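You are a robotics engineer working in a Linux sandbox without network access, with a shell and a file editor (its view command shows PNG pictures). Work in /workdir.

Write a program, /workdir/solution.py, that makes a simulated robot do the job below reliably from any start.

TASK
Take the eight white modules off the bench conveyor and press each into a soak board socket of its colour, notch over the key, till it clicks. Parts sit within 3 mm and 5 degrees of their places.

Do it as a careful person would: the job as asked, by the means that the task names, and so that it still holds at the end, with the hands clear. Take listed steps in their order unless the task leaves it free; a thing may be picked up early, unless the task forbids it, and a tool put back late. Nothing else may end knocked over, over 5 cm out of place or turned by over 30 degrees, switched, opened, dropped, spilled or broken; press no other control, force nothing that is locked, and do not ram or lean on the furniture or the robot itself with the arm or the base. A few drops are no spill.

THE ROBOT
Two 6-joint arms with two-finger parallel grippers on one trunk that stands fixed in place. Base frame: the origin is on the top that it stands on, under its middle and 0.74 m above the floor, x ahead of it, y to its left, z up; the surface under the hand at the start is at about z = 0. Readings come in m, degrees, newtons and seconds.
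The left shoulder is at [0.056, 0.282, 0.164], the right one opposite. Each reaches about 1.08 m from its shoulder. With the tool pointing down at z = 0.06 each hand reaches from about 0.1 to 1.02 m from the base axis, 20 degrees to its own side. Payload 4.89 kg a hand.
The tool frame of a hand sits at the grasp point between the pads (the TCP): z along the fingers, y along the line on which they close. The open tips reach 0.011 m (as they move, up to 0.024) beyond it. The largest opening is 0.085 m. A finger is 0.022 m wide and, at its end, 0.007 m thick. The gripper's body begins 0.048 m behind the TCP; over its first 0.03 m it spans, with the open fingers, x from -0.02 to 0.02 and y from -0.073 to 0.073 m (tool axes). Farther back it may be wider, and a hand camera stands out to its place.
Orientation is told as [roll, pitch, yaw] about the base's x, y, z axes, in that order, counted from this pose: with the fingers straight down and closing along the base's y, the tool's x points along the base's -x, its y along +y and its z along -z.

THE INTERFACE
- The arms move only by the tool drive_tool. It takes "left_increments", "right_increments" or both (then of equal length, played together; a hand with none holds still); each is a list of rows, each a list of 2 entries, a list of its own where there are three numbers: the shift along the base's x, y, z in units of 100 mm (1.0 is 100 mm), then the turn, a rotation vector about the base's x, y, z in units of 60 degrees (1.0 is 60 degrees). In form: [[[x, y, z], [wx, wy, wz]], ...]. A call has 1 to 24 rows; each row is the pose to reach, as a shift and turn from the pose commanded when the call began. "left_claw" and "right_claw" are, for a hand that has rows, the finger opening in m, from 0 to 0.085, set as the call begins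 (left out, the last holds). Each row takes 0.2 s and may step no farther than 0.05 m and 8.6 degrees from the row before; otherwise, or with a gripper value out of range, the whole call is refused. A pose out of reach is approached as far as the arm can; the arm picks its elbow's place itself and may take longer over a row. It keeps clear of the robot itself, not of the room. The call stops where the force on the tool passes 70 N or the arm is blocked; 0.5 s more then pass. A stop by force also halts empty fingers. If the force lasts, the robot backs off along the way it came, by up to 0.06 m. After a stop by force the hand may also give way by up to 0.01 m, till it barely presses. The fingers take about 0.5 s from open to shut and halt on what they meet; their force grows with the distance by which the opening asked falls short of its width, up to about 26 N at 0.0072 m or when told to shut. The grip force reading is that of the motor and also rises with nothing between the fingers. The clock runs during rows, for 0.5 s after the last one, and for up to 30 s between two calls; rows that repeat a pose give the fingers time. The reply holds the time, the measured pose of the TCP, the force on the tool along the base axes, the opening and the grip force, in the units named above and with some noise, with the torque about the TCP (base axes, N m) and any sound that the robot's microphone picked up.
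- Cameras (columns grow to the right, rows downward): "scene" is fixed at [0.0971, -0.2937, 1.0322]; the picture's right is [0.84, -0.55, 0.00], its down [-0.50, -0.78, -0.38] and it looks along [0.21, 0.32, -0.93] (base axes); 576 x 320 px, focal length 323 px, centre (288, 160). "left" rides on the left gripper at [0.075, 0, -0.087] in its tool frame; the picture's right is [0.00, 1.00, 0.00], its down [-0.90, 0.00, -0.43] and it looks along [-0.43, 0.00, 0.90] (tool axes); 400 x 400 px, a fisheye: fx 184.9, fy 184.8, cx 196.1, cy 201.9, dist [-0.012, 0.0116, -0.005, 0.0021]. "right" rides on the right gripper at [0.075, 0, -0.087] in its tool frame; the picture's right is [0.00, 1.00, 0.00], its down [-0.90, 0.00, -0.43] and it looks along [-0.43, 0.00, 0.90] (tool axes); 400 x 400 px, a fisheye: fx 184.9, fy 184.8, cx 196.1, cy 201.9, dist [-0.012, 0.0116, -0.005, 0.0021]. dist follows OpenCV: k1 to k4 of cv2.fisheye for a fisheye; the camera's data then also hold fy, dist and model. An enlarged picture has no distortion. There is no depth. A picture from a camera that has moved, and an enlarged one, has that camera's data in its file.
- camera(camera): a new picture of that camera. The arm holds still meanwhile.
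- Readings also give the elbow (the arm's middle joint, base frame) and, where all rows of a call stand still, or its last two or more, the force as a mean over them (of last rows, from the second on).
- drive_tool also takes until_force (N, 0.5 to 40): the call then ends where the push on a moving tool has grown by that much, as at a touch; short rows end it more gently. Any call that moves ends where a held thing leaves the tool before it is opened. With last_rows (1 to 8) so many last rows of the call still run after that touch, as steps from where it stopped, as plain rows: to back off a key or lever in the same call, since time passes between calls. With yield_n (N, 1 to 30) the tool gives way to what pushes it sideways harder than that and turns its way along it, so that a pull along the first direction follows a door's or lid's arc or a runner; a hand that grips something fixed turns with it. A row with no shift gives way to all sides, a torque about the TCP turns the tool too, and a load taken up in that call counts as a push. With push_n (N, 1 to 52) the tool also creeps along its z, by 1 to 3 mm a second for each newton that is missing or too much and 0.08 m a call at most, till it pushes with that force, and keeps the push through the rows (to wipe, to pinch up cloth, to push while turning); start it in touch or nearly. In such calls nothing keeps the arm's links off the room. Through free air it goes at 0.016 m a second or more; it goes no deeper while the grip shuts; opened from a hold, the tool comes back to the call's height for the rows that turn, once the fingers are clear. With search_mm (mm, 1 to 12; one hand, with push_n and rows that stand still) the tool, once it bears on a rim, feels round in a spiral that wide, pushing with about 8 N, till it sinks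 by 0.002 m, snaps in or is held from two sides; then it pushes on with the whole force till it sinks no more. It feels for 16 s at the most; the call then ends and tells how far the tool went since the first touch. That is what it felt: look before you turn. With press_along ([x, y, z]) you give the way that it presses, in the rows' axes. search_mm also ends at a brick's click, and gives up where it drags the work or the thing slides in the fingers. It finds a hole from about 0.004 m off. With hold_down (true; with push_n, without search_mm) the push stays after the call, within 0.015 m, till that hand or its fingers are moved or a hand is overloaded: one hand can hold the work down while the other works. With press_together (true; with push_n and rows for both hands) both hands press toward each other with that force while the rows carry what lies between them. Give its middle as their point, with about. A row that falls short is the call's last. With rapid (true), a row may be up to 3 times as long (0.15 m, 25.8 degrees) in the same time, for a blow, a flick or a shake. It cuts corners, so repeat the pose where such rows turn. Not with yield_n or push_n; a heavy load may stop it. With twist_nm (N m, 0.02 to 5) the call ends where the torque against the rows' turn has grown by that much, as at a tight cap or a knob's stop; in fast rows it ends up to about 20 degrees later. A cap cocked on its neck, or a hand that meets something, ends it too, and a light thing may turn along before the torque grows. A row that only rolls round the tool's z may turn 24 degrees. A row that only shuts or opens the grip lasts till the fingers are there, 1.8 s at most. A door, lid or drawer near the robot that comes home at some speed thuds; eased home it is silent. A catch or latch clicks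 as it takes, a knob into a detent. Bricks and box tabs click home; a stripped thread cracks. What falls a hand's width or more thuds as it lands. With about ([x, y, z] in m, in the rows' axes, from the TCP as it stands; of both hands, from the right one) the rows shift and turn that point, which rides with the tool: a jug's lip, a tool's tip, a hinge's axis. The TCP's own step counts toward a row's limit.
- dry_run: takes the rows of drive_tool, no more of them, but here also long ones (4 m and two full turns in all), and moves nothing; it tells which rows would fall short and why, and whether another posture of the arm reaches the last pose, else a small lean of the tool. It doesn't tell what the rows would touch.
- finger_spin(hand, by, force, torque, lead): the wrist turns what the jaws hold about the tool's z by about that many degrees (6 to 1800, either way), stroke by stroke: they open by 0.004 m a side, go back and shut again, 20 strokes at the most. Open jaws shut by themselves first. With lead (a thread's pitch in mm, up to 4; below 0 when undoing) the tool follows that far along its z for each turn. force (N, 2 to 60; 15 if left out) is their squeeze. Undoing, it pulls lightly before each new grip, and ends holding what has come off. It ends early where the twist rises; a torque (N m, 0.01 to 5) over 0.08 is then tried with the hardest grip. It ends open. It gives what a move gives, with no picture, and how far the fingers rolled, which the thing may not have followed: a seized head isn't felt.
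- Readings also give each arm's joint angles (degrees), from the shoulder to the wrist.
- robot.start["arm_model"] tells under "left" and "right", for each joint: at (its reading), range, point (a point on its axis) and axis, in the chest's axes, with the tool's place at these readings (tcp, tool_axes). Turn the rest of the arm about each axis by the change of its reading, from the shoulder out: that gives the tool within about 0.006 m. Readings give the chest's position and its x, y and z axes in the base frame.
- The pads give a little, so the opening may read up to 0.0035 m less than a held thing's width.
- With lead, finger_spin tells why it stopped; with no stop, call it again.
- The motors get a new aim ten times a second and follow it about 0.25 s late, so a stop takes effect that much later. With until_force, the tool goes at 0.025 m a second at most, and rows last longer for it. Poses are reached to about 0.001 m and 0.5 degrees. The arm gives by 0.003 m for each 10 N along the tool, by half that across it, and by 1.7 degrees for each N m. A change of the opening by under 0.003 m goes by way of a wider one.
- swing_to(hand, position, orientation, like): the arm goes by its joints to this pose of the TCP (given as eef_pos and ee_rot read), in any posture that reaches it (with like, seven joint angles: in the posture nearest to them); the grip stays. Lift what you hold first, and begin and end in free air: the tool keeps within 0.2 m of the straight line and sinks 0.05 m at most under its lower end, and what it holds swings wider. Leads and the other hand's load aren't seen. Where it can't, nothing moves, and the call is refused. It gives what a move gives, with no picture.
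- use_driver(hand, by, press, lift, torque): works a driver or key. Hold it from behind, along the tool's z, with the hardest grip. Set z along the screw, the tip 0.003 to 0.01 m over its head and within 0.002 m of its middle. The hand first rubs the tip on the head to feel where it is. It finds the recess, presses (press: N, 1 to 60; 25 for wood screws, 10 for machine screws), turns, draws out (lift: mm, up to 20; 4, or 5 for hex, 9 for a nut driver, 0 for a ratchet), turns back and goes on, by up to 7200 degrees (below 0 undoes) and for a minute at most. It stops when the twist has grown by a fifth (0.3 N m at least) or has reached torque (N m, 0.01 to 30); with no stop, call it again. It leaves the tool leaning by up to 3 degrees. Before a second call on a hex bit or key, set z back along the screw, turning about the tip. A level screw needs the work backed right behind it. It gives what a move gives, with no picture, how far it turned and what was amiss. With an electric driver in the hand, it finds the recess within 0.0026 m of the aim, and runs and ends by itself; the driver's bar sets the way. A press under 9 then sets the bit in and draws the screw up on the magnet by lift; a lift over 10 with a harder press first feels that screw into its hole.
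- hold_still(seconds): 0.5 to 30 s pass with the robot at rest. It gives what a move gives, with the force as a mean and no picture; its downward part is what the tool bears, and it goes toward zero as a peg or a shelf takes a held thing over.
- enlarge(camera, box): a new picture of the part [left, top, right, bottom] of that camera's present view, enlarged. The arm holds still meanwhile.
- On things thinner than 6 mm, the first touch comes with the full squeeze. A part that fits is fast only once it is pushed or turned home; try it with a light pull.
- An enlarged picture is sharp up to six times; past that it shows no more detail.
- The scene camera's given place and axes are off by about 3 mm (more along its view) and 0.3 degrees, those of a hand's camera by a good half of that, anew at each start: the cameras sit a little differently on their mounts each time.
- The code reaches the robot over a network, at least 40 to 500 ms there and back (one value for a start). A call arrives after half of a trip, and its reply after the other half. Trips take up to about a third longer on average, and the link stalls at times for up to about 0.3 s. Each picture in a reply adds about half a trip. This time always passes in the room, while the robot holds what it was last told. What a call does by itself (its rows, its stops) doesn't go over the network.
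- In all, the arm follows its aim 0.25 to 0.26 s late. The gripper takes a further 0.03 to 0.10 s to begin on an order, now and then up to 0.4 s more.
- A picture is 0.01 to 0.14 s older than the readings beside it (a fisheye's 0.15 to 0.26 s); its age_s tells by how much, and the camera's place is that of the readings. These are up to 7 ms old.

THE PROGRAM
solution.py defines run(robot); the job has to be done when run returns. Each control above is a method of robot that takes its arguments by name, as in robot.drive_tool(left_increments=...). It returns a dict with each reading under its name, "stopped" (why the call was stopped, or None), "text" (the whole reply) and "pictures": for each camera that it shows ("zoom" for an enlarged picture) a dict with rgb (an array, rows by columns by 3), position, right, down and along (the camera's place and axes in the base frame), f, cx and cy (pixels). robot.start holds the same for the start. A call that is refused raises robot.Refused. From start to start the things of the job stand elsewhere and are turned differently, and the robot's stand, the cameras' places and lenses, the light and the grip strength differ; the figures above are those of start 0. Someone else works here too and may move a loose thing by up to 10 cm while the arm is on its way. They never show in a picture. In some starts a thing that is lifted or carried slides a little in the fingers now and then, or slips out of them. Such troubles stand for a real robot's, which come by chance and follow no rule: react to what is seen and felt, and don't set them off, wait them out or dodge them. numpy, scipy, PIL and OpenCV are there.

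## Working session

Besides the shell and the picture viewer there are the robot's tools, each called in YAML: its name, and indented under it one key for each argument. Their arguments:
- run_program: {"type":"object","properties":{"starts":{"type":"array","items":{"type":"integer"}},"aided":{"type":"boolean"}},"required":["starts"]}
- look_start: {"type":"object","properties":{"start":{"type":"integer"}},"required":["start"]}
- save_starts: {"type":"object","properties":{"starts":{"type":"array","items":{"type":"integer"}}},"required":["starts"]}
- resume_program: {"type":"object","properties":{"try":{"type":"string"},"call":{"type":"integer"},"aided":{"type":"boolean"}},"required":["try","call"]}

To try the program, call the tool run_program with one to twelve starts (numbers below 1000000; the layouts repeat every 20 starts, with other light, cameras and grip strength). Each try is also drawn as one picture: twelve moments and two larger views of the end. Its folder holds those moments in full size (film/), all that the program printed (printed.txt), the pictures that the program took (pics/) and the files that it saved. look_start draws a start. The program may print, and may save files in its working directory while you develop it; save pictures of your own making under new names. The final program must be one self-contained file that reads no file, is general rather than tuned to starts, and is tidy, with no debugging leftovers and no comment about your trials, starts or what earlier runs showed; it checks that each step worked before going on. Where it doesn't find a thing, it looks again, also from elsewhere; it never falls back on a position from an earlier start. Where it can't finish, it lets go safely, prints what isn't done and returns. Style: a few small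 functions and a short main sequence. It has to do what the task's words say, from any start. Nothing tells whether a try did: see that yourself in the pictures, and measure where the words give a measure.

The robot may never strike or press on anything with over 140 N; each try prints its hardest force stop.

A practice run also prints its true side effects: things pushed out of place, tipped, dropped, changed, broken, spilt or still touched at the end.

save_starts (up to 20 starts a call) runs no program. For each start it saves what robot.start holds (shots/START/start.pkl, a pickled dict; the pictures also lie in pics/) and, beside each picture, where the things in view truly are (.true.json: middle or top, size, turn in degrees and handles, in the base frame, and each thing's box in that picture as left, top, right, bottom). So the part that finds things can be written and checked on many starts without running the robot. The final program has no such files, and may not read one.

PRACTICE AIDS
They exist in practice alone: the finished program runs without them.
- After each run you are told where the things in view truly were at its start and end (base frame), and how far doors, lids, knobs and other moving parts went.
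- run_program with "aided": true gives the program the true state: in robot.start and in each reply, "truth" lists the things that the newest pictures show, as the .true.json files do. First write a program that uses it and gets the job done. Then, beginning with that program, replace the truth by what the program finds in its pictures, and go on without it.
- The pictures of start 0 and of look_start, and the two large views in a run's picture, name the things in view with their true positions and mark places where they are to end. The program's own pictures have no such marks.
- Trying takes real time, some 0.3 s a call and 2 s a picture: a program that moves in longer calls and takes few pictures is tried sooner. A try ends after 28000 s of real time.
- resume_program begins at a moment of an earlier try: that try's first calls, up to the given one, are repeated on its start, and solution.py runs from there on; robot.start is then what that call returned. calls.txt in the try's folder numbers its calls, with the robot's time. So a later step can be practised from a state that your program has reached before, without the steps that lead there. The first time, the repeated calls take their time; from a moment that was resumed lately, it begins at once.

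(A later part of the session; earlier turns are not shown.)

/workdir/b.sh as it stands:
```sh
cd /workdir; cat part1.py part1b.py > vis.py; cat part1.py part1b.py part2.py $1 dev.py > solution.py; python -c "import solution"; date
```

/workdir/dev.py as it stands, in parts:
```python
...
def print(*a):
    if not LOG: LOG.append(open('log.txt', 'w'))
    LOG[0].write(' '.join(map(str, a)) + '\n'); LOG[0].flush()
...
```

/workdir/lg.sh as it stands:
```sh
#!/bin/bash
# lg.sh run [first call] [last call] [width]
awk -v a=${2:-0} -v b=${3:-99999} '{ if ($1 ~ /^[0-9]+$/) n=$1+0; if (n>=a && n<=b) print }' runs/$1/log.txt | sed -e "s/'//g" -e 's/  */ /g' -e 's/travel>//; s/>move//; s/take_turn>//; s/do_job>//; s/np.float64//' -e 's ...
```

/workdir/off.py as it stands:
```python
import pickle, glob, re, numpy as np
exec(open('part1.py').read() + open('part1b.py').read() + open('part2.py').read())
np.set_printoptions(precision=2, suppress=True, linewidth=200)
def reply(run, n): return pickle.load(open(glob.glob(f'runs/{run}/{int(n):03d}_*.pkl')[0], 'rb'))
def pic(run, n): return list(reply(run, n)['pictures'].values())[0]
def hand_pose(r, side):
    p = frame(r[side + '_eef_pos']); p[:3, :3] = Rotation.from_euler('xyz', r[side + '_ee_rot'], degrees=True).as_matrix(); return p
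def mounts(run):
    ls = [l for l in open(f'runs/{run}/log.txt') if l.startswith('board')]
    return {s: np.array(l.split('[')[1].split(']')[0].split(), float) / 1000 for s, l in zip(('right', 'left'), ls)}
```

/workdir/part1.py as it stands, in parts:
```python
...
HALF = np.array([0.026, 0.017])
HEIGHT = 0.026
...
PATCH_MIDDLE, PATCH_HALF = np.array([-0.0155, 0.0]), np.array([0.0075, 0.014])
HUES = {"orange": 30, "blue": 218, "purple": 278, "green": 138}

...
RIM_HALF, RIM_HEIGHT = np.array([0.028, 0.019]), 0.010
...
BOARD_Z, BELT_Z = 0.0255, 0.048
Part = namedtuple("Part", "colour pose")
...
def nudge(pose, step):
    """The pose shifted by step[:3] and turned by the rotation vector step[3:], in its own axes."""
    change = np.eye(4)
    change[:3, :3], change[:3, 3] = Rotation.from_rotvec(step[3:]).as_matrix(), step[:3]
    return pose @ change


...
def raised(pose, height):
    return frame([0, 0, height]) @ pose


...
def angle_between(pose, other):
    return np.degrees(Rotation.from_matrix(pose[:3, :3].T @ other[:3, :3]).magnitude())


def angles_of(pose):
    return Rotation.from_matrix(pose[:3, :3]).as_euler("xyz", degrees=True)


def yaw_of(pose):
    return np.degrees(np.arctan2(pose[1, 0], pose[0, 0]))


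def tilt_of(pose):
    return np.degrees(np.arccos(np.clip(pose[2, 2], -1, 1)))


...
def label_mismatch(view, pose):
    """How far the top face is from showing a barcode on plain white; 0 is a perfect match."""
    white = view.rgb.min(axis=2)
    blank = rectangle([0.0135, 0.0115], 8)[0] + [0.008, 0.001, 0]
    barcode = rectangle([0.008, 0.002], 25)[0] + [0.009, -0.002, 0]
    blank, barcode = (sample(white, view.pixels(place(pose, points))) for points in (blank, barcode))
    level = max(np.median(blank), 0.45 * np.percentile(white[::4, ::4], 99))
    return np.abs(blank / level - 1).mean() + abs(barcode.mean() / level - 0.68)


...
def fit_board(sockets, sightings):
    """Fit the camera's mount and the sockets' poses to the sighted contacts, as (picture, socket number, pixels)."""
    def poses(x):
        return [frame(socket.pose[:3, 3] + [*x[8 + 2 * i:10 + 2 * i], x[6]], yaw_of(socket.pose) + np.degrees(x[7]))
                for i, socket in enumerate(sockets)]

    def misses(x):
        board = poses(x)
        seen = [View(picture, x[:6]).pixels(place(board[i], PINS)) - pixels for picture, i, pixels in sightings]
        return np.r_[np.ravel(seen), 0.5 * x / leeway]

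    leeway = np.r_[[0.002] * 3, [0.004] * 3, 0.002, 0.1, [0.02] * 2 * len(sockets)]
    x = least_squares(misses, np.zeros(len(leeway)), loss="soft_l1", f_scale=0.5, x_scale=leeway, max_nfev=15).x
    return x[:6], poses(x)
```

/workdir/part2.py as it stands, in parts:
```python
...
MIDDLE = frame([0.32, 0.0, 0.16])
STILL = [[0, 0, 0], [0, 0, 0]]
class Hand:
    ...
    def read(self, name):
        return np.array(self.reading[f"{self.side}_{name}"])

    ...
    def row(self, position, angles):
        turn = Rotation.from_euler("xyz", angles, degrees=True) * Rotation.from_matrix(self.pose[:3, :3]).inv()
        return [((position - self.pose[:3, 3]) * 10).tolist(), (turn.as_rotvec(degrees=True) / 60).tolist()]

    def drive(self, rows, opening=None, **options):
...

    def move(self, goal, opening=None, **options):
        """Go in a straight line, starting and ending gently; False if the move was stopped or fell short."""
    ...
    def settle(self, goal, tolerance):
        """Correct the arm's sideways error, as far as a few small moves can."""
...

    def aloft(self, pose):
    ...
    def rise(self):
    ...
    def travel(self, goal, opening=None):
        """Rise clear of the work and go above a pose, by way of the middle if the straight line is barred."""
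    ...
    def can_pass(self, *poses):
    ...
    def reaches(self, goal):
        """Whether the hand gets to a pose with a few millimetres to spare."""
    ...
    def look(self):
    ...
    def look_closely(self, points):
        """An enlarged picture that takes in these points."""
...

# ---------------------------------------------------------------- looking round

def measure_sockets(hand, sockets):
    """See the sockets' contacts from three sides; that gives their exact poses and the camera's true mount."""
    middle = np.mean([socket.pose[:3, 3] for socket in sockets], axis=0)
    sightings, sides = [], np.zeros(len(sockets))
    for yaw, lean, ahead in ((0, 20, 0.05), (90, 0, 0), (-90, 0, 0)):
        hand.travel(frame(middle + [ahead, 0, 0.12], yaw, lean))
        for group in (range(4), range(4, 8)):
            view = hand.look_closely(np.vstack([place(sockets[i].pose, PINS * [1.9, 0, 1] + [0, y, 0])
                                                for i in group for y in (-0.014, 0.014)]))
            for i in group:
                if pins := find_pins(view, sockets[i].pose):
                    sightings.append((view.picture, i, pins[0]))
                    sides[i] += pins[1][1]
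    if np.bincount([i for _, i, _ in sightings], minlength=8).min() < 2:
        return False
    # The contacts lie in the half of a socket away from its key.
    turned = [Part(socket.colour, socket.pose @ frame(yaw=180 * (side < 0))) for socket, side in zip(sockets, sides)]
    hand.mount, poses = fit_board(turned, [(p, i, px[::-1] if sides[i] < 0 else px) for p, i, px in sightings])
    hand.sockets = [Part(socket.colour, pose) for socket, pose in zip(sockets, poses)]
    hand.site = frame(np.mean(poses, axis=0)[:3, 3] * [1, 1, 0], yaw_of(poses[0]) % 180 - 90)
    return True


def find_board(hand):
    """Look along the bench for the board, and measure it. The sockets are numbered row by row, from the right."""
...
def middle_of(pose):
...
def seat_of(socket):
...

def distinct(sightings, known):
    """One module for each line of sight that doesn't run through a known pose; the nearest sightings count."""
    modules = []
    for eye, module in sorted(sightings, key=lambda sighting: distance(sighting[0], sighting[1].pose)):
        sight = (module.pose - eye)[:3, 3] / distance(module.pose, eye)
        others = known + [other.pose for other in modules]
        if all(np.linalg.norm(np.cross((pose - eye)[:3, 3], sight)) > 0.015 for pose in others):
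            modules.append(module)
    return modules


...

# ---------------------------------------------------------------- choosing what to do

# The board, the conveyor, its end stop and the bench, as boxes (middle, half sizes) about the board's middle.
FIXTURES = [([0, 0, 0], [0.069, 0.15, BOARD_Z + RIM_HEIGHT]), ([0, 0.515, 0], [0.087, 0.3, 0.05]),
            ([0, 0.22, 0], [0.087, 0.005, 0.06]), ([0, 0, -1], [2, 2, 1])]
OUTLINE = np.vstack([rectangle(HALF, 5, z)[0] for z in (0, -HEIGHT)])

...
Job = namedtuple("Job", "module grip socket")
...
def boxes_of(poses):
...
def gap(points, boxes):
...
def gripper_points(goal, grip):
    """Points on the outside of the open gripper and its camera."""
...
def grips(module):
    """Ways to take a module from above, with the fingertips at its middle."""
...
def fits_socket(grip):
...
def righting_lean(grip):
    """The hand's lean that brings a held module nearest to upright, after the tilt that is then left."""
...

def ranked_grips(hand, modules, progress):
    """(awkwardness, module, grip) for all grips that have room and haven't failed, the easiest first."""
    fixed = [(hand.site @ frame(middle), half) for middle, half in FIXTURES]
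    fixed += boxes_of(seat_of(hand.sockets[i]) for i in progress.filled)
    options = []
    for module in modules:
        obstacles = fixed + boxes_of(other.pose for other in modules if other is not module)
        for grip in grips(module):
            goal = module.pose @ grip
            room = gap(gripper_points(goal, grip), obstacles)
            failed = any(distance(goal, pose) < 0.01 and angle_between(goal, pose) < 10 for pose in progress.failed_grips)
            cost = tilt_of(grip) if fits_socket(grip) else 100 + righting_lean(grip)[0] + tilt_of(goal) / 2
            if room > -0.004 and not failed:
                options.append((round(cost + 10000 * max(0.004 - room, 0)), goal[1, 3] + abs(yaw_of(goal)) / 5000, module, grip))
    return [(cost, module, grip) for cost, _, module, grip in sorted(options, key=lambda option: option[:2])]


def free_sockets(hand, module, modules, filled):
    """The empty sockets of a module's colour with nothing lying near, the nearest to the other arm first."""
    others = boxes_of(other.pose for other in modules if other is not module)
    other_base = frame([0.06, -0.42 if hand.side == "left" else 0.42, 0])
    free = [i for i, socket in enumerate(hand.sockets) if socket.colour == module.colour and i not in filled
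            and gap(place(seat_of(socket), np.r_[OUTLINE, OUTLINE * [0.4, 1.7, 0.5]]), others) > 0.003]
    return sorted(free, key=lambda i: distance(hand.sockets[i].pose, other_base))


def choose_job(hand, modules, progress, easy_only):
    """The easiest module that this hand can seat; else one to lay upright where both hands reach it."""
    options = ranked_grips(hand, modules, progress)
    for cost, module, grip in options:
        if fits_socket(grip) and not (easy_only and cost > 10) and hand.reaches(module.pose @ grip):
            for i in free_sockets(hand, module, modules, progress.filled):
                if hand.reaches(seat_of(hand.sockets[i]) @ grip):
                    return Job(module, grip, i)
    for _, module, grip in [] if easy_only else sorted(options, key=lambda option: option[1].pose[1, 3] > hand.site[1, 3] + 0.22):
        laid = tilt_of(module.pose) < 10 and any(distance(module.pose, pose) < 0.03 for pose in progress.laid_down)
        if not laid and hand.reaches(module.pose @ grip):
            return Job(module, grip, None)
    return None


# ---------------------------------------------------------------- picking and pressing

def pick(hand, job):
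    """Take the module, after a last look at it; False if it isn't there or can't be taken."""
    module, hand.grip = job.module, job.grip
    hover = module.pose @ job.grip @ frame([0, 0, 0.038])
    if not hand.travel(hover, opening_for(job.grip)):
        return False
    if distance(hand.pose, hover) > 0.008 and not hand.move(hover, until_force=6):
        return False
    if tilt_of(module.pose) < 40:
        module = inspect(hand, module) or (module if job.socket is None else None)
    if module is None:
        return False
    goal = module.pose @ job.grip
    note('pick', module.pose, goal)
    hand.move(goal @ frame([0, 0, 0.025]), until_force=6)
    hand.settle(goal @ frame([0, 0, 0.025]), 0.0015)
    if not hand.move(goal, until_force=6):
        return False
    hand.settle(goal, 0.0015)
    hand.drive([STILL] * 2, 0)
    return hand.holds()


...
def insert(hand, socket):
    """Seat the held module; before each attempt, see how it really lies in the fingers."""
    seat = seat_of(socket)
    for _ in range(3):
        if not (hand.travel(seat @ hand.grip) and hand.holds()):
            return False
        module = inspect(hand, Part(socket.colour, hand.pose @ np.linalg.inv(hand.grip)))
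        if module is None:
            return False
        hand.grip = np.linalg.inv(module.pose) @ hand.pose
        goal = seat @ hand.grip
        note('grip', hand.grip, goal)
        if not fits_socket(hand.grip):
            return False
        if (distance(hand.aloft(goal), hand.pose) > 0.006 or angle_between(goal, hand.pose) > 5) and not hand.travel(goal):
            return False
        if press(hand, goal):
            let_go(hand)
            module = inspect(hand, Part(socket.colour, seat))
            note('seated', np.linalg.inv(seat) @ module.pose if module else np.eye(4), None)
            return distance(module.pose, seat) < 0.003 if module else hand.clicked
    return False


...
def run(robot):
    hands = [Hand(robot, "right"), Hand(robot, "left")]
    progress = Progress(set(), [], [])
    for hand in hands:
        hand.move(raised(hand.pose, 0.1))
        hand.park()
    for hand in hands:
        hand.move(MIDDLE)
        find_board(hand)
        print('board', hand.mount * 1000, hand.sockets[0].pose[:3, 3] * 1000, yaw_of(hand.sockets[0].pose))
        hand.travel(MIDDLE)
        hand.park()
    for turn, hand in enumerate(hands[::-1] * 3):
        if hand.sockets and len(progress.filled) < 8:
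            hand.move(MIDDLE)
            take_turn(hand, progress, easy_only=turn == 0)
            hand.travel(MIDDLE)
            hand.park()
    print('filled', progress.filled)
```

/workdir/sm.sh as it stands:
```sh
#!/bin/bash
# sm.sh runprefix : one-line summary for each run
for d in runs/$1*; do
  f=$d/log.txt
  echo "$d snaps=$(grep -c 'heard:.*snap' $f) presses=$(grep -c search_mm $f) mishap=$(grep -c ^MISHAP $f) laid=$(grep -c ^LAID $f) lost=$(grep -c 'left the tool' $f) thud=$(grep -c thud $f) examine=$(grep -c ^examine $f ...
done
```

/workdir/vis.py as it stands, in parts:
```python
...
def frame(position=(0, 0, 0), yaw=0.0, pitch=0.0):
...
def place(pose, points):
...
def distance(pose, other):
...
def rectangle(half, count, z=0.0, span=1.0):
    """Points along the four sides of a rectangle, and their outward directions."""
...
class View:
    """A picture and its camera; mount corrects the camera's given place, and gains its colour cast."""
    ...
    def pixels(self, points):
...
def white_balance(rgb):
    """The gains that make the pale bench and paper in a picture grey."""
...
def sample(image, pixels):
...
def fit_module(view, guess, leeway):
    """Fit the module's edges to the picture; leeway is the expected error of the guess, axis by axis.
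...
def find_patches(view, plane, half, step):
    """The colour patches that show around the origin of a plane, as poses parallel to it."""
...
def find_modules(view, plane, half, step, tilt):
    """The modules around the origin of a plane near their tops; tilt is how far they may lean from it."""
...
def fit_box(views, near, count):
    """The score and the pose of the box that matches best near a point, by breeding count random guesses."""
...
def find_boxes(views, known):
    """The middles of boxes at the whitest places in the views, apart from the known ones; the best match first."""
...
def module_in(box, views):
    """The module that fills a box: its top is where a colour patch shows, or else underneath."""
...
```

View /workdir/v/a.png

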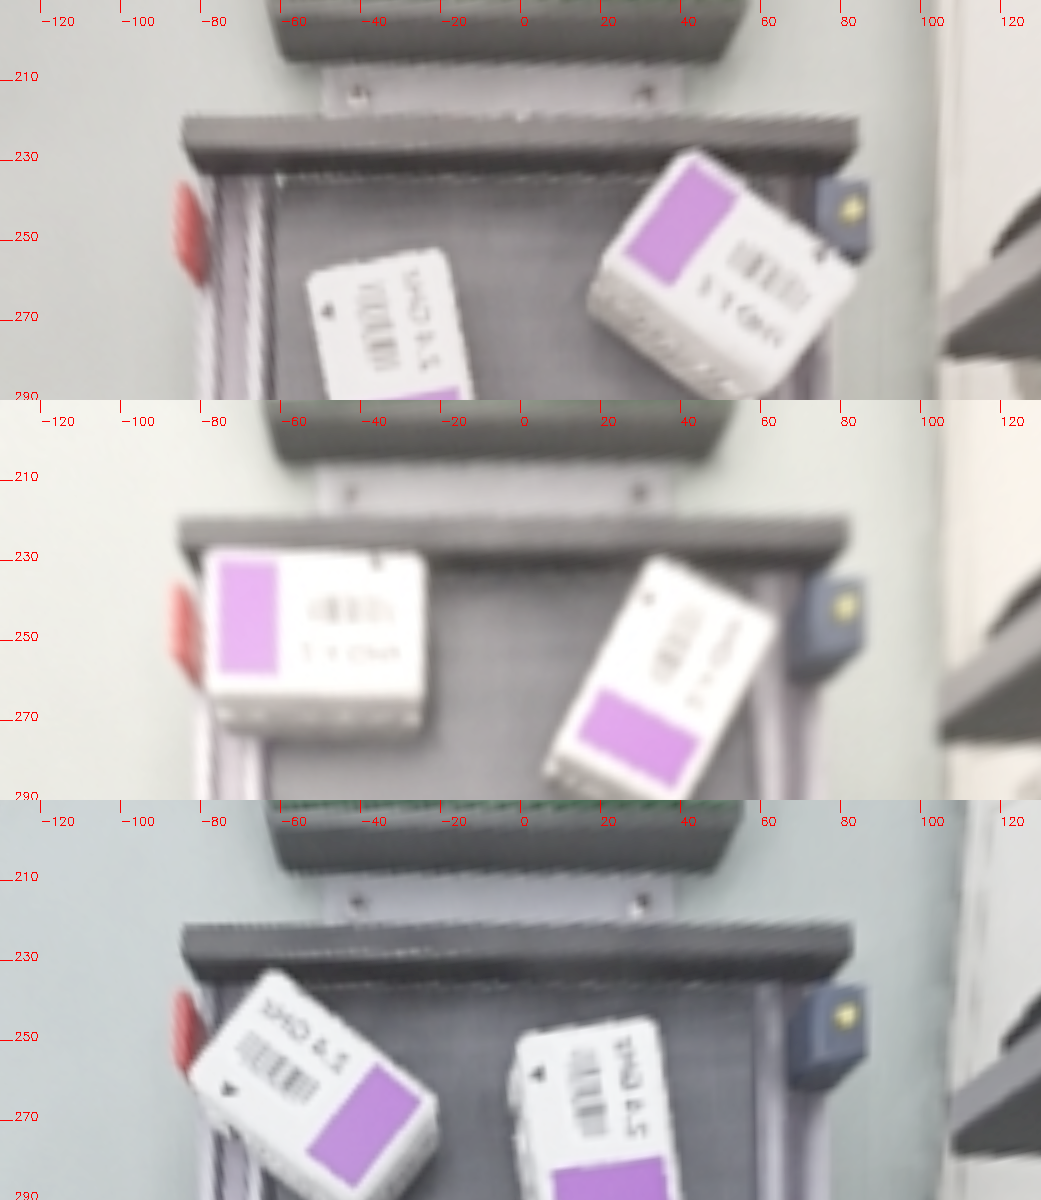

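```bash
cd /workdir && for s in 9 10 6 8; do echo == $s; ./lg.sh 012_start$s 0 999 300 | grep -v "dry" | grep -B6 "^MISHAP" | grep -v "^survey"; done; grep -h "out of reach" runs/012*/log.txt | cut -c1-330
```

```text
== 9
job purple 3 [ 0. 0. 180.]
55 t=82.2 l pick {left_claw: (0.04500000000000001)} p=[295.8 30.7 122.5] r=[-1.6, 2.0, 51.2] F=[-0.2, -0.8, 0.0] w=0.0454
56 enlarge pick>inspect>look_closely
57 t=83.4 l let_go {left_claw: (0.04500000000000001)} p=[295.8 31. 122.8] r=[-1.6, 2.0, 51.2] F=[-0.2, 1.3, 0.1] w=0.0454
58 t=84.3 l let_go p=[296.4 32.4 157.9] r=[-1.7, 2.1, 51.2] F=[0.2, 0.5, 1.1] w=0.0454
MISHAP
--
186 t=219.3 l rise p=[ 248.7 -359.3 123.4] r=[0.0, 0.9, 90.3] F=[0.3, 0.4, -0.5] w=0.0453
188 t=223.6 l pick p=[320.6 0.2 159.9] r=[0.1, 0.1, 0.0] F=[0.2, -0.3, -0.4] w=0.0453
189 t=228.6 l pick {left_claw: (0.04500000000000001)} p=[283.2 271.5 134.7] r=[0.6, 1.5, -109.4] F=[1.1, 0.1, 0.6] w=0.0453
190 t=230.7 l pick {left_claw: (0.04500000000000001)} p=[272.5 369.4 125.9] r=[0.7, 2.2, -150.0] F=[-0.7, -0.3, 1.0] w=0.0453 left hand out of reach, approached as far as the arm can: row 8 (row 8: joint 6 at its end (1 is at the shoulder); short by 0.013 m and 5.0 degrees)
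191 t=231.7 l let_go {left_claw: (0.04500000000000001)} p=[272.5 369.4 125.9] r=[0.7, 2.2, -149.9] F=[0.6, -0.1, -0.1] w=0.0453
192 t=232.7 l let_go p=[270.9 368.7 160.6] r=[0.7, 2.3, -149.9] F=[0.2, 0.3, 0.3] w=0.0453
MISHAP
== 10
157 t=213.9 l rise p=[ 320.9 -260.8 122.8] r=[0.0, -0.4, 90.2] F=[-0.6, 0.1, -0.4] w=0.0462
159 t=218.3 l pick p=[320.4 -0.1 159.3] r=[-0.1, -0.2, 0.2] F=[-0.5, 0.4, -0.4] w=0.0462
160 t=223.3 l pick {left_claw: (0.04500000000000001)} p=[290.8 250.1 134.2] r=[-0.4, 0.5, -113.3] F=[0.2, 1.1, -0.4] w=0.0462
161 t=225.6 l pick {left_claw: (0.04500000000000001)} p=[279.6 349.1 124.4] r=[0.0, 0.3, -157.7] F=[0.7, 1.2, 0.6] w=0.0462 left hand out of reach, approached as far as the arm can: row 8 (row 8: joint 6 at its end (1 is at the shoulder); short by 0.004 m and 2.0 degrees)
162 t=226.6 l let_go {left_claw: (0.04500000000000001)} p=[279.7 349. 124.5] r=[-0.1, 0.3, -157.6] F=[-0.2, -1.0, -0.2] w=0.0462
163 t=227.6 l let_go p=[279.1 349.3 159.6] r=[-0.1, 0.4, -157.6] F=[0.3, 0.8, -0.2] w=0.0462
MISHAP
== 6
job green 2 [0. 0. 0.]
116 t=156.5 l rise p=[ 321.8 -337. 123.5] r=[-0.4, 0.4, -89.9] F=[0.0, -0.4, -0.4] w=0.0461
118 t=160.8 l pick {left_claw: (0.045)} p=[310.1 161.3 123.2] r=[-1.1, -0.5, -84.7] F=[0.0, -0.3, 0.4] w=0.0461
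119 enlarge pick>inspect>look_closely
120 t=161.9 l let_go {left_claw: (0.045)} p=[310.1 161.4 123.2] r=[-1.1, -0.4, -84.7] F=[-0.1, -0.1, 0.3] w=0.0461
121 t=162.9 l let_go p=[310.2 161.6 159. ] r=[-1.0, -0.5, -84.7] F=[0.9, -0.7, 0.5] w=0.0461
MISHAP
== 8
job green 2 [0. 0. 0.]
95 t=142.2 l rise p=[249.2 -90.1 122.2] r=[0.3, -0.3, -90.0] F=[-0.1, 0.9, -0.1] w=0.0452
97 t=145.2 l pick {left_claw: (0.045)} p=[322.1 165.2 119.9] r=[-0.8, -2.4, -79.0] F=[0.1, 1.2, 0.2] w=0.0452
98 enlarge pick>inspect>look_closely
99 t=146.6 l let_go {left_claw: (0.045)} p=[322.2 165. 120. ] r=[-0.8, -2.4, -79.0] F=[-0.1, 1.4, 0.1] w=0.0452
100 t=147.7 l let_go p=[322.1 165.9 154.2] r=[-0.8, -2.4, -79.0] F=[0.2, -0.3, -0.9] w=0.0447
MISHAP
161 t=225.6 l pick>travel>move {'left_claw': np.float64(0.04500000000000001)} p=[279.6 349.1 124.4] r=[0.0, 0.3, -157.7] F=[0.7, 1.2, 0.6] w=0.0462 left hand out of reach, approached as far as the arm can: row 8 (row 8: joint 6 at its end (1 is at the shoulder); short by 0.004 m and 2.0 degrees)
202 t=283.0 r survey>travel>move {'right_claw': 0.085} p=[336.4 427.6 163.5] r=[0.3, 0.0, 0.2] F=[-0.3, -0.3, -0.4] w=0.0852 right hand out of reach, approached as far as the arm can: row 15 (row 15: joint 3 at its end (1 is at the shoulder); short by 0.009 m and 0.0 degrees)
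190 t=230.7 l pick>travel>move {'left_claw': np.float64(0.04500000000000001)} p=[272.5 369.4 125.9] r=[0.7, 2.2, -150.0] F=[-0.7, -0.3, 1.0] w=0.0453 left hand out of reach, approached as far as the arm can: row 8 (row 8: joint 6 at its end (1 is at the shoulder); short by 0.013 m and 5.0 degrees)
```

```bash
cd /workdir && cat harness.py
```

```text
def run(robot):
    rng = np.random.default_rng(int(abs(robot.start['right_eef_pos'][0]) * 1e4))
    right, hand = Hand(robot, "right"), Hand(robot, "left")
    for h in (hand, right):
        h.move(raised(h.pose, 0.1)); h.park()
    hand.move(MIDDLE)
    sockets = locate_board(hand)
    measure_board(hand, sockets)
    filled = set()
    modules = survey(hand, filled)
    print('survey', len(modules))
    b = np.mean([s.pose[:3, 3] for s in hand.sockets], axis=0)
    places = [(rng.uniform(-.04, .04), rng.uniform(-.12, -.03), .11), (rng.uniform(-.04, .04), rng.uniform(.03, .11), .11),
              (rng.uniform(-.04, .04), rng.uniform(.16, .19), .125), (rng.choice([-.11, .11]), rng.uniform(-.02, .1), .1), (rng.uniform(-.04, .04), rng.uniform(.3, .5), .135)]
    n = 0
    while job := choose_job(hand, modules, filled, [0]):
        module, grip, i = job
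        modules = without(modules, module)
        if not pick(hand, module, grip):
            let_go(hand); continue
        n += 1
        if n <= 2:
            if insert(hand, hand.sockets[i], grip): filled.add(i)
            continue
        if not places: let_go(hand); break
        x, y, z = places.pop(0)
        for _ in range(10):
            g = frame([b[0] + x, b[1] + y, z - .012], rng.uniform(-110, 110), rng.uniform(-15, 35))
            g = nudge(g, [0, 0, 0, rng.uniform(-.7, .7), 0, 0])
            if hand.can_pass(g): break
        hand.move(raised(hand.pose, .04))
        hand.travel(g)
        hand.drive([[[0, -.01 * k, 0], [0, 0, 0]] for k in range(1, 4)], 0.06)
        hand.move(raised(hand.pose, .04))
    out = dict(mount=hand.mount, gains=hand.gains, sockets=[tuple(s) for s in hand.sockets], filled=filled, row=[], close=[])
    truth = {}
    for k, y in enumerate(np.arange(-.1, .72, .1)):
        hand.travel(frame([b[0] + (.02, .09)[k % 2], b[1] + y, .16]), .085)
        r = robot.camera(camera='left')
        out['row'].append(r['pictures']['left'])
        for t in r['truth']:
            if t['name'].startswith('plug'): truth[tuple(t['centre'])] = t
    out['truth'] = list(truth.values())
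    for t in out['truth']:
        print(t)
        if t['tilt'] > 8:
            views = []
            for yaw in (-120, 0, 120):
                g = frame(np.array(t['centre']) + [*rng.uniform(-.005, .005, 2), .08], yaw)
                if hand.can_pass(MIDDLE, g) and hand.travel(g):
                    views.append(hand.look_closely(np.array(t['centre']) + .045 * np.r_[np.eye(3), -np.eye(3)]).picture)
            out['close'].append((t, views))
    pickle.dump(out, open('drops.pkl', 'wb'))
```

```bash
cd /workdir && cat > t13.py <<'EOF'
from off import *
import vis
# label statistics with dense barcode sampling, for the right and the wrong way round
def stats(view, pose):
    white = view.rgb.min(axis=2)
    blank = rectangle([0.0135, 0.0115], 8)[0] + [0.008, 0.001, 0]
    barcode = np.linspace([0, -0.002, 0], [0.017, -0.002, 0], 100)
    blank, barcode = (sample(white, view.pixels(place(pose, points))) for points in (blank, barcode))
    level = max(np.median(blank), 0.45 * np.percentile(white[::4, ::4], 99))
    return np.abs(blank / level - 1).mean(), barcode.mean() / level
out={'survey':[], 'inspect':[]}
for run in sorted(glob.glob('runs/01[12]_*')):
    run=run[5:]; M=mounts(run); log=open(f'runs/{run}/log.txt').read().split('\n')
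    G={s:white_balance(list(pickle.load(open(f,'rb'))['pictures'].values())[0]['rgb']) for s,f in zip(('right','left'),sorted(glob.glob(f'runs/{run}/*find_board.pkl')))}
    side=None
    for k,l in enumerate(log):
        w=l.split()
        if len(w)>3 and w[1].startswith('t='):
            side={'l':'left','r':'right'}[w[2]]; P=np.array(l.split('p=[')[1].split(']')[0].split(),float)/1000; R=eval(l.split(' r=')[1].split(' F=')[0])
        elif len(w)==3 and w[1]=='camera' and 'survey' in w[2]:
            v=View(pic(run,w[0]),M[side],G[side])
            for m in find_modules(v,frame([*v.position[:2]+[.01,0],.074]),(.18,.17),.001,.08): out['survey'].append(stats(v,m.pose))
        elif len(w)==3 and w[1]=='enlarge' and 'inspect' in w[2] and k%2:
            v=View(pic(run,w[0]),M[side],G[side])
            pl=frame(P-[0,0,0.01 if ('insert' in w[2] and 'seated' not in log[k+1]) else 0.047],R[2])
            for c,patch in find_patches(v,pl,(.05,.04),.0004):
                if distance(patch,pl)<0.025:
                    fits=[fit_module(v,patch@frame(yaw=t)@frame([.0155,0,0]),np.array([.01,.01,.01,.3,.3,.2])) for t in (0,180)]
                    pose=min(fits,key=lambda f:distance(f[0],pl))[0]; out['inspect'].append(stats(v,pose))
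for k,a in out.items():
    a=np.array(a); print(k,len(a)); print(np.percentile(a,[0,1,10,50,90,99,100],axis=0).T)
EOF
time python t13.py
```

```text
survey 285
[[0.   0.   0.   0.01 0.02 0.03 0.05]
 [0.62 0.65 0.7  0.76 0.84 0.89 0.95]]
inspect 185
[[0.   0.   0.01 0.03 0.07 0.13 0.39]
 [0.6  0.61 0.64 0.68 0.73 0.76 0.84]]
real	0m26.086s
user	0m25.150s
sys	0m1.087s
```

```bash
cd /workdir && cp part2.py part2_v2.py && python - <<'EOF'
import re
def sub(f, a, b, n=1):
    s = open(f).read(); assert s.count(a) >= 1, (f, a); open(f, 'w').write(s.replace(a, b) if n == 0 else s.replace(a, b, n))
sub('part1.py', "barcode = rectangle([0.008, 0.002], 25)[0] + [0.009, -0.002, 0]", "barcode = np.linspace([0, -0.002, 0], [0.017, -0.002, 0], 100)")
sub('part1.py', "level - 0.68)", "level - 0.72)")
sub('part1.py', "x_scale=leeway, max_nfev=15).x", "x_scale=leeway, max_nfev=80).x")

sub('part2.py', '''        turn = Rotation.from_euler("xyz", angles, degrees=True) * Rotation.from_matrix(self.pose[:3, :3]).inv()
        return [((position - self.pose[:3, 3]) * 10).tolist(), (turn.as_rotvec(degrees=True) / 60).tolist()]
''', '''        """The row that leads to a pose; the wrist goes round by way of a yaw of zero, never the other way."""
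        change = Rotation.from_euler("xyz", angles, degrees=True) * Rotation.from_matrix(self.pose[:3, :3]).inv()
        turn, yaw = change.as_rotvec(degrees=True), angles[2] - yaw_of(self.pose)
        if abs(yaw) > 120 and turn[2] * yaw < 0:
            turn *= 1 - 360 / np.linalg.norm(turn)
        return [((position - self.pose[:3, 3]) * 10).tolist(), (turn / 60).tolist()]
''')

s = open('part2.py').read()
a, b = s.index('def distinct('), s.index('# ---------------------------------------------------------------- choosing')
s = s[:a] + '''def on_belt(hand, pose):
    return pose[1, 3] > hand.site[1, 3] + 0.23 and pose[2, 3] > BELT_Z + HEIGHT - 0.008


def distinct(sightings, known):
    """One module for each line of sight that doesn't run through a known one; the nearest sightings count."""
    modules = []
    for eye, module in sorted(sightings, key=lambda sighting: distance(sighting[0], sighting[1].pose)):
        sight = (module.pose - eye)[:3, 3] / distance(module.pose, eye)
        others = [other.pose for other in known + modules if other.colour == module.colour]
        if all(np.linalg.norm(np.cross((pose - eye)[:3, 3], sight)) > 0.015 for pose in others):
            modules.append(module)
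    return modules


def inspect(hand, module):
    """The exact pose of an upright module from an enlarged picture, or None if it isn't there."""
    corners = np.vstack([rectangle(HALF + 0.008, 2, z)[0] for z in (0, -HEIGHT)])
    view = hand.look_closely(place(module.pose, corners))
    for found in find_modules(view, module.pose, (0.05, 0.04), 0.0004, 0.3):
        near = distance(found.pose, module.pose) < 0.025 and angle_between(found.pose, module.pose) < 45
        if near and found.colour == module.colour:
            return found
    return None


def look_again(hand, module):
    """A better pose for a module that has left the belt."""
    hand.travel(frame(module.pose[:3, 3] + [0.02, 0, 0.07]))
    return inspect(hand, module) or examine(hand, middle_of(module.pose)) or module


def examine(hand, middle):
    """The module that lies in any way about this point, seen from three sides; None if there is none."""
    views = []
    for yaw, ahead in ((-90, 0.04), (0, 0), (90, 0.04)):
        goal = frame(middle + [ahead, 0, 0.07], yaw)
        if hand.can_pass(MIDDLE, hand.aloft(goal)) and hand.travel(goal):
            views.append(hand.look_closely(middle + 0.09 * np.r_[np.eye(3)[:2], -np.eye(3)[:2]]))
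    score, box = fit_box(views, middle, 1500) if views else (0, None)
    print('examine', middle * 1000, len(views), score, views and (box[:3, 3] * 1000, angles_of(box)))
    return module_in(box, views) if score > 1.1 else None


def find_tumbled(hand, views, known, wanted):
    """Up to so many further modules, whose tops don't show in the views."""
    middles, modules = [middle_of(module.pose) for module in known], []
    for near in find_boxes(views, middles) if wanted > 0 else []:
        module = examine(hand, near)
        if module and all(np.linalg.norm(middle_of(module.pose) - middle) > 0.02 for middle in middles):
            middles.append(middle_of(module.pose))
            modules.append(module)
        if len(modules) == wanted:
            break
    return modules


def survey(hand, filled):
    """The modules that are still loose; the looking goes on until each empty socket has one."""
    seated = [Part(hand.sockets[i].colour, seat_of(hand.sockets[i])) for i in filled]
    wanted, views, sightings = COUNT - len(filled), [], []
    for x, y in VIEWPOINTS:
        hand.travel(hand.site @ frame([x, y, 0.165]), 0.085)
        views.append(view := hand.look())
        plane = frame([*view.position[:2] + [0.01, 0], BELT_Z + HEIGHT])
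        sightings += [(view.pose, module) for module in find_modules(view, plane, (0.18, 0.17), 0.001, 0.08)
                      if 0.015 < module.pose[2, 3] < 0.11]
        modules = distinct(sightings, seated)
        if len(modules) >= wanted:
            break
    modules = [module if on_belt(hand, module.pose) else look_again(hand, module) for module in modules]
    return modules + find_tumbled(hand, views, seated + modules, wanted - len(modules))


''' + s[b:]
s = s.replace('''# ---------------------------------------------------------------- looking round

''', '''# ---------------------------------------------------------------- looking round

# Places for the hand to look from, about the board's middle: the belt first, then all the rest.
VIEWPOINTS = [(0.055, 0.36), (0.055, 0.6), (0.02, 0.48), (0.02, 0.26), (0.09, 0.18), (0.02, 0.1), (0.09, 0.0),
              (0.02, -0.08), (0.09, -0.16), (0.09, 0.42), (0.09, 0.7)]


''')
s = s.replace('''# The board, the conveyor, its end stop and the bench, as boxes (middle, half sizes) about the board's middle.
FIXTURES = [([0, 0, 0], [0.069, 0.15, BOARD_Z + RIM_HEIGHT]), ([0, 0.515, 0], [0.087, 0.3, 0.05]),
            ([0, 0.22, 0], [0.087, 0.005, 0.06]), ([0, 0, -1], [2, 2, 1])]
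''', '''# Boxes (middle, half sizes) about the board's middle: bench, board, conveyor, its end stop and its light barrier.
FIXTURES = [([0, 0, -1], [2, 2, 1]), ([0, 0, 0], [0.069, 0.15, BOARD_Z + RIM_HEIGHT]),
            ([0, 0.515, 0], [0.08, 0.3, 0.05]), ([0, 0.22, 0], [0.087, 0.005, 0.06]),
            ([0.077, 0.246, 0], [0.009, 0.011, 0.07]), ([-0.082, 0.248, 0], [0.005, 0.013, 0.07])]
''')
a, b = s.index('def ranked_grips('), s.index('def free_sockets(')
s = s[:a] + '''def ranked_grips(hand, modules, progress, margin):
    """(awkwardness, module, grip) for all grips that have so much room and haven't failed, the easiest first."""
    fixed = [(hand.site @ frame(middle), half) for middle, half in FIXTURES]
    fixed += boxes_of(seat_of(hand.sockets[i]) for i in progress.filled)
    options = []
    for module in modules:
        obstacles = fixed + boxes_of(other.pose for other in modules if other is not module)
        for grip in grips(module):
            goal = module.pose @ grip
            room = gap(gripper_points(goal, grip), obstacles)
            cost = tilt_of(grip) if fits_socket(grip) else 100 + righting_lean(grip)[0] + tilt_of(goal) / 2
            cost = round(cost + 10000 * max(0.004 - room, 0))
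            failed = any(distance(goal, old) < 0.01 and angle_between(goal, old) < 10 for old in progress.failed_grips)
            if room > margin and not failed:
                options.append((cost, goal[1, 3] + abs(yaw_of(goal)) / 5000, module, grip))
    return [(cost, module, grip) for cost, _, module, grip in sorted(options, key=lambda option: option[:2])]


''' + s[b:]
a, b = s.index('def choose_job('), s.index('# ---------------------------------------------------------------- picking')
s = s[:a] + '''def choose_job(hand, modules, progress, easy_only):
    """The easiest module that this hand can seat; else one to lay upright where both hands reach it."""
    for margin in (0.001, -0.004):
        options = ranked_grips(hand, modules, progress, margin)
        for cost, module, grip in options:
            if fits_socket(grip) and not (easy_only and cost > 10) and hand.reaches(module.pose @ grip):
                for i in free_sockets(hand, module, modules, progress.filled):
                    if hand.reaches(seat_of(hand.sockets[i]) @ grip):
                        return Job(module, grip, i)
        if easy_only:
            break
        for _, module, grip in sorted(options, key=lambda option: on_belt(hand, option[1].pose)):
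            laid = tilt_of(module.pose) < 10 and any(distance(module.pose, old) < 0.03 for old in progress.laid_down)
            if not laid and hand.reaches(module.pose @ grip):
                return Job(module, grip, None)
    return None


''' + s[b:]
s = s.replace('''    if not hand.move(goal, until_force=6):
        return False
    hand.settle(goal, 0.0015)
    hand.drive''', '''    if hand.move(goal, until_force=6):
        hand.settle(goal, 0.0015)
    elif distance(hand.pose, goal) < 0.003:
        hand.move(hand.pose @ frame([0, 0, 0.002]))
    else:
        return False
    hand.drive''')
s = s.replace('''        if module is None:
            return False
        hand.grip = np''', '''        if module is None:
            hand.height += 0.02
            continue
        hand.grip = np''')
s = s.replace("return distance(module.pose, seat) < 0.003 if module else hand.clicked", "return distance(module.pose, seat) < 0.004 if module else hand.clicked")
s = s.replace("len(progress.filled) < 8", "len(progress.filled) < COUNT").replace("minlength=8", "minlength=COUNT")
open('part2.py', 'w').write(s)
sub('part1.py', "HUES = {", "COUNT = 8\nHUES = {")
EOF
cat > dev.py <<'EOF'


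import pickle
np.set_printoptions(precision=2, suppress=True, linewidth=200)
GOAL = [None]
LOG = []
def print(*a):
    if not LOG: LOG.append(open('log.txt', 'w'))
    LOG[0].write(' '.join(map(str, a)) + '\n'); LOG[0].flush()
def note(name, pose, goal):
    print('  NOTE', name, pose[:3, 3] * 1000, angles_of(pose)); GOAL[0] = goal
class Spy:
    def __init__(s, robot): s.r = robot; s.start = robot.start; s.Refused = robot.Refused; s.n = 0
    def __getattr__(s, name):
        def call(**kw):
            import inspect as I
            r = getattr(s.r, name)(**kw); s.n += 1
            who = '>'.join(f.function for f in I.stack(0)[4:0:-1] if f.function not in ('drive', 'run', 'real_run', '<module>', '<lambda>', '<genexpr>', '<listcomp>'))
            h = 'left' if any('left' in str(k) for k in kw) or kw.get('camera') == 'left' else 'right'
            if name in ('camera', 'enlarge'):
                pickle.dump({k: v for k, v in r.items()}, open(f'{s.n:03d}_{(["x", "x"] + who.split(">"))[-2]}.pkl', 'wb')); print(s.n, name, who)
                for t in r.get('truth', []):
                    if t['name'].startswith('plug') and t['tilt'] > 8 and t['centre'][2] < .08 and s.__dict__.get('last') != t['centre']:
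                        s.last = t['centre']; print('  TRUTH', t['centre'], 'tilt', t['tilt'], 'turn', t.get('turn'))
            elif name == 'dry_run':
                ('fall' in r['text']) and print(s.n, 'dry', h, r['text'][26:100])
            else:
                p = np.array(r[h + '_eef_pos']); o = {k: v for k, v in kw.items() if 'increments' not in k}
                e = '' if GOAL[0] is None or not re.search('pick|press', who) else f' err={(p - GOAL[0][:3, 3]) * 1000}'
                x = [l for l in r['text'].split('\n') if not l.startswith(('t:', 'left_', 'right_', 'chest', 'head', 'left joints', 'right joints', 'truth'))]
                print(s.n, f"t={r['t']} {h[0]} {who} {o or ''} p={p * 1000}{e} r={r[h + '_ee_rot']} F={r[h + '_force']} w={r[h + '_gripper_width']}", *x)
            return r
        return call
real_run, real_insert = run, insert
def run(robot):
    global insert
    if 'truth' in robot.start:
        rng = np.random.default_rng(int(robot.start['pictures']['left']['rgb'].sum()) % 100000)
        plan, count = set(rng.choice(9, 3, replace=False).tolist()), [0]
        def insert(hand, socket):
            count[0] += 1
            if count[0] - 1 not in plan: return real_insert(hand, socket)
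            hand.rise()
            a, b = hand.pose, hand.aloft(seat_of(socket) @ hand.grip)
            u = rng.uniform(0.05, 1) ** 0.6
            g = frame((1 - u) * a[:3, 3] + u * b[:3, 3], np.clip((1 - u) * yaw_of(a) + u * yaw_of(b), -120, 120))
            if not hand.can_pass(g) or not hand.move(g): return real_insert(hand, socket)
            t = nudge(g, [0, 0, 0, rng.uniform(-.5, .5), rng.uniform(-.3, .7), 0]); t[2, 3] = g[2, 3] + 0.006
            if hand.can_pass(t): hand.move(t)
            print('DROP', socket.colour, hand.pose[:3, 3] * 1000, angles_of(hand.pose))
            hand.drive([STILL] * 2, 0.06)
            hand.move(raised(g, 0.02), 0)
            return False
    real_run(Spy(robot))
EOF
bash b.sh; sed -i 's/mishap=/drop=$(grep -c ^DROP $f) mishap=/' sm.sh
cat > ev.sh <<'EOF'
#!/bin/bash
grep -E "^job|^survey|^MISHAP|^LAID|^DROP|TRUTH|^examine|^filled|^Not|^All|left the tool|thud|pop|as much as|out of reach|blocked" runs/$1/log.txt | sed -e "s/'//g" -e 's/  */ /g; s/\.0\([],]\)/\1/g; s/array//g' -e 's/the force on the tool changed by as much as was asked; the commanded pose now lies on the row.*/UF/' | grep -v "set_down>move {until" | cut -c1-${2:-260}
EOF
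chmod +x ev.sh
```

```text
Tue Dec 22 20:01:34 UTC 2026
```

run_program:
  starts: [15,16,17,18,19,2]
  aided: true

```text
start 15: the program ran to its end; ended at 2482 s after 1702 calls; force stops 0; side effects: none; picture: runs/013_start15/film.png
truly, at the start (base frame, m): plug-in module middle [0.264, 0.321, 0.061], turned 70.0 degrees; plug-in module middle [0.293, 0.082, 0.061], turned -161.0 degrees; plug-in module middle [0.251, -0.014, 0.061], turned -112.0 degrees; plug-in module middle [0.293, 0.228, 0.061], turned 120.0 degrees; plug-in module middle [0.331, 0.003, 0.061], turned -96.0 degrees; plug-in module middle [0.272, 0.158, 0.061], turned -165.0 degrees; plug-in module middle [0.358, 0.145, 0.063], turned 165.0 degrees; plug-in module middle [0.334, 0.32, 0.062], turned -114.0 degrees; leaflet middle [0.556, -0.122, 0.133], turned -82.0 degrees
truly, at the end (base frame, m): plug-in module middle [0.321, -0.189, 0.039], turned -90.0 degrees; plug-in module middle [0.074, -0.19, 0.017], turned -11.0 degrees; plug-in module middle [0.321, -0.337, 0.039], turned -90.0 degrees; plug-in module middle [0.321, -0.411, 0.039], turned -90.0 degrees; plug-in module middle [0.249, -0.189, 0.039], turned -90.0 degrees; plug-in module middle [0.249, -0.263, 0.039], turned -90.0 degrees; plug-in module middle [0.249, -0.337, 0.039], turned -90.0 degrees; plug-in module middle [0.321, -0.263, 0.039], turned -90.0 degrees

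start 16: the program ran to its end; ended at 819 s after 520 calls; force stops 0; side effects: none; picture: runs/013_start16/film.png
truly, at the start (base frame, m): plug-in module middle [0.232, 0.335, 0.062], turned 45.0 degrees; plug-in module middle [0.23, 0.119, 0.062], turned -38.0 degrees; plug-in module middle [0.284, -0.012, 0.061], turned -152.0 degrees; plug-in module middle [0.288, 0.218, 0.061], turned 88.0 degrees; plug-in module middle [0.313, 0.09, 0.061], turned -19.0 degrees; plug-in module middle [0.226, 0.255, 0.062], turned -88.0 degrees; plug-in module middle [0.353, 0.172, 0.063], turned -139.0 degrees; plug-in module middle [0.3, 0.299, 0.061], turned 96.0 degrees; leaflet middle [0.571, -0.105, 0.133], turned -88.0 degrees
truly, at the end (base frame, m): plug-in module middle [0.249, -0.337, 0.04], turned -90.0 degrees; plug-in module middle [0.249, -0.411, 0.039], turned -90.0 degrees; plug-in module middle [0.321, -0.337, 0.039], turned -89.0 degrees; plug-in module middle [0.249, -0.263, 0.039], turned -90.0 degrees; plug-in module middle [0.249, -0.189, 0.039], turned -90.0 degrees; plug-in module middle [0.321, -0.411, 0.039], turned -90.0 degrees; plug-in module middle [0.321, -0.189, 0.039], turned -90.0 degrees; plug-in module middle [0.321, -0.263, 0.039], turned -90.0 degrees

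start 17: the program ran to its end; ended at 3330 s after 2546 calls; force stops 0; side effects: none; picture: runs/013_start17/film.png
truly, at the start (base frame, m): plug-in module middle [0.339, 0.308, 0.062], turned 7.0 degrees; plug-in module middle [0.223, 0.345, 0.063], turned -88.0 degrees; plug-in module middle [0.228, -0.017, 0.063], turned 21.0 degrees; plug-in module middle [0.308, -0.031, 0.061], turned 156.0 degrees; plug-in module middle [0.274, 0.32, 0.061], turned 88.0 degrees; plug-in module middle [0.343, 0.066, 0.063], turned 1.0 degrees; plug-in module middle [0.264, 0.18, 0.061], turned 84.0 degrees; plug-in module middle [0.264, 0.106, 0.061], turned -125.0 degrees; leaflet middle [0.558, -0.265, 0.133], turned -99.0 degrees
truly, at the end (base frame, m): plug-in module middle [0.321, -0.189, 0.039], turned -90.0 degrees; plug-in module middle [0.321, -0.263, 0.039], turned -90.0 degrees; plug-in module middle [0.321, -0.337, 0.039], turned -90.0 degrees; plug-in module middle [0.249, -0.263, 0.039], turned -90.0 degrees; plug-in module middle [0.249, -0.189, 0.039], turned -90.0 degrees; plug-in module middle [0.321, -0.411, 0.039], turned -90.0 degrees; plug-in module middle [0.249, -0.337, 0.039], turned -90.0 degrees; plug-in module middle [0.249, -0.411, 0.039], turned -90.0 degrees

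start 18: the program ran to its end; ended at 643 s after 445 calls; force stops 0; side effects: none; picture: runs/013_start18/film.png
truly, at the start (base frame, m): plug-in module middle [0.311, 0.172, 0.061], turned -85.0 degrees; plug-in module middle [0.232, 0.273, 0.062], turned 180.0 degrees; plug-in module middle [0.235, 0.108, 0.062], turned 125.0 degrees; plug-in module middle [0.297, 0.355, 0.061], turned 111.0 degrees; plug-in module middle [0.315, 0.076, 0.061], turned 78.0 degrees; plug-in module middle [0.229, 0.395, 0.062], turned 116.0 degrees; plug-in module middle [0.329, 0.266, 0.061], turned -78.0 degrees; plug-in module middle [0.247, 0.209, 0.061], turned -174.0 degrees; leaflet middle [0.505, -0.168, 0.133], turned -90.0 degrees
truly, at the end (base frame, m): plug-in module middle [0.249, -0.237, 0.039], turned -90.0 degrees; plug-in module middle [0.321, -0.163, 0.039], turned -90.0 degrees; plug-in module middle [0.249, -0.089, 0.039], turned -90.0 degrees; plug-in module middle [0.321, -0.311, 0.039], turned -90.0 degrees; plug-in module middle [0.321, -0.237, 0.039], turned -90.0 degrees; plug-in module middle [0.249, -0.163, 0.039], turned -90.0 degrees; plug-in module middle [0.321, -0.089, 0.039], turned -90.0 degrees; plug-in module middle [0.249, -0.311, 0.039], turned -90.0 degrees

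start 19: the program ran to its end; ended at 598 s after 439 calls; force stops 0; side effects: none; picture: runs/013_start19/film.png
truly, at the start (base frame, m): plug-in module middle [0.302, 0.372, 0.061], turned -149.0 degrees; plug-in module middle [0.249, 0.116, 0.061], turned 123.0 degrees; plug-in module middle [0.252, 0.004, 0.061], turned -87.0 degrees; plug-in module middle [0.298, 0.254, 0.061], turned 41.0 degrees; plug-in module middle [0.329, 0.091, 0.061], turned 96.0 degrees; plug-in module middle [0.232, 0.314, 0.062], turned -90.0 degrees; plug-in module middle [0.343, 0.166, 0.063], turned -113.0 degrees; plug-in module middle [0.318, -0.024, 0.061], turned -41.0 degrees; leaflet middle [0.523, -0.285, 0.133], turned -92.0 degrees
truly, at the end (base frame, m): plug-in module middle [0.321, -0.189, 0.039], turned -90.0 degrees; plug-in module middle [0.321, -0.263, 0.039], turned -89.0 degrees; plug-in module middle [0.321, -0.337, 0.039], turned -90.0 degrees; plug-in module middle [0.321, -0.411, 0.039], turned -90.0 degrees; plug-in module middle [0.249, -0.189, 0.039], turned -90.0 degrees; plug-in module middle [0.249, -0.263, 0.039], turned -90.0 degrees; plug-in module middle [0.249, -0.337, 0.039], turned -90.0 degrees; plug-in module middle [0.249, -0.411, 0.039], turned -90.0 degrees

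start 2: the program ran to its end; ended at 910 s after 838 calls; force stops 0; side effects: none; picture: runs/013_start2/film.png
truly, at the start (base frame, m): plug-in module middle [0.271, 0.251, 0.061], turned 161.0 degrees; plug-in module middle [0.241, 0.162, 0.062], turned -13.0 degrees; plug-in module middle [0.239, 0.004, 0.062], turned 26.0 degrees; plug-in module middle [0.36, 0.243, 0.063], turned -127.0 degrees; plug-in module middle [0.323, -0.032, 0.062], turned 39.0 degrees; plug-in module middle [0.282, 0.376, 0.061], turned 136.0 degrees; plug-in module middle [0.325, 0.166, 0.061], turned -81.0 degrees; plug-in module middle [0.265, 0.088, 0.061], turned 0.0 degrees; leaflet middle [0.507, -0.242, 0.133], turned -88.0 degrees
truly, at the end (base frame, m): plug-in module middle [0.321, -0.189, 0.039], turned -90.0 degrees; plug-in module middle [0.15, -0.315, 0.013], turned -104.0 degrees; plug-in module middle [0.249, -0.189, 0.039], turned -90.0 degrees; plug-in module middle [0.249, -0.263, 0.039], turned -90.0 degrees; plug-in module middle [0.321, -0.337, 0.039], turned -90.0 degrees; plug-in module middle [0.321, -0.411, 0.039], turned -90.0 degrees; plug-in module middle [0.249, -0.337, 0.039], turned -90.0 degrees; plug-in module middle [0.186, -0.399, 0.026], turned -126.0 degrees
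```

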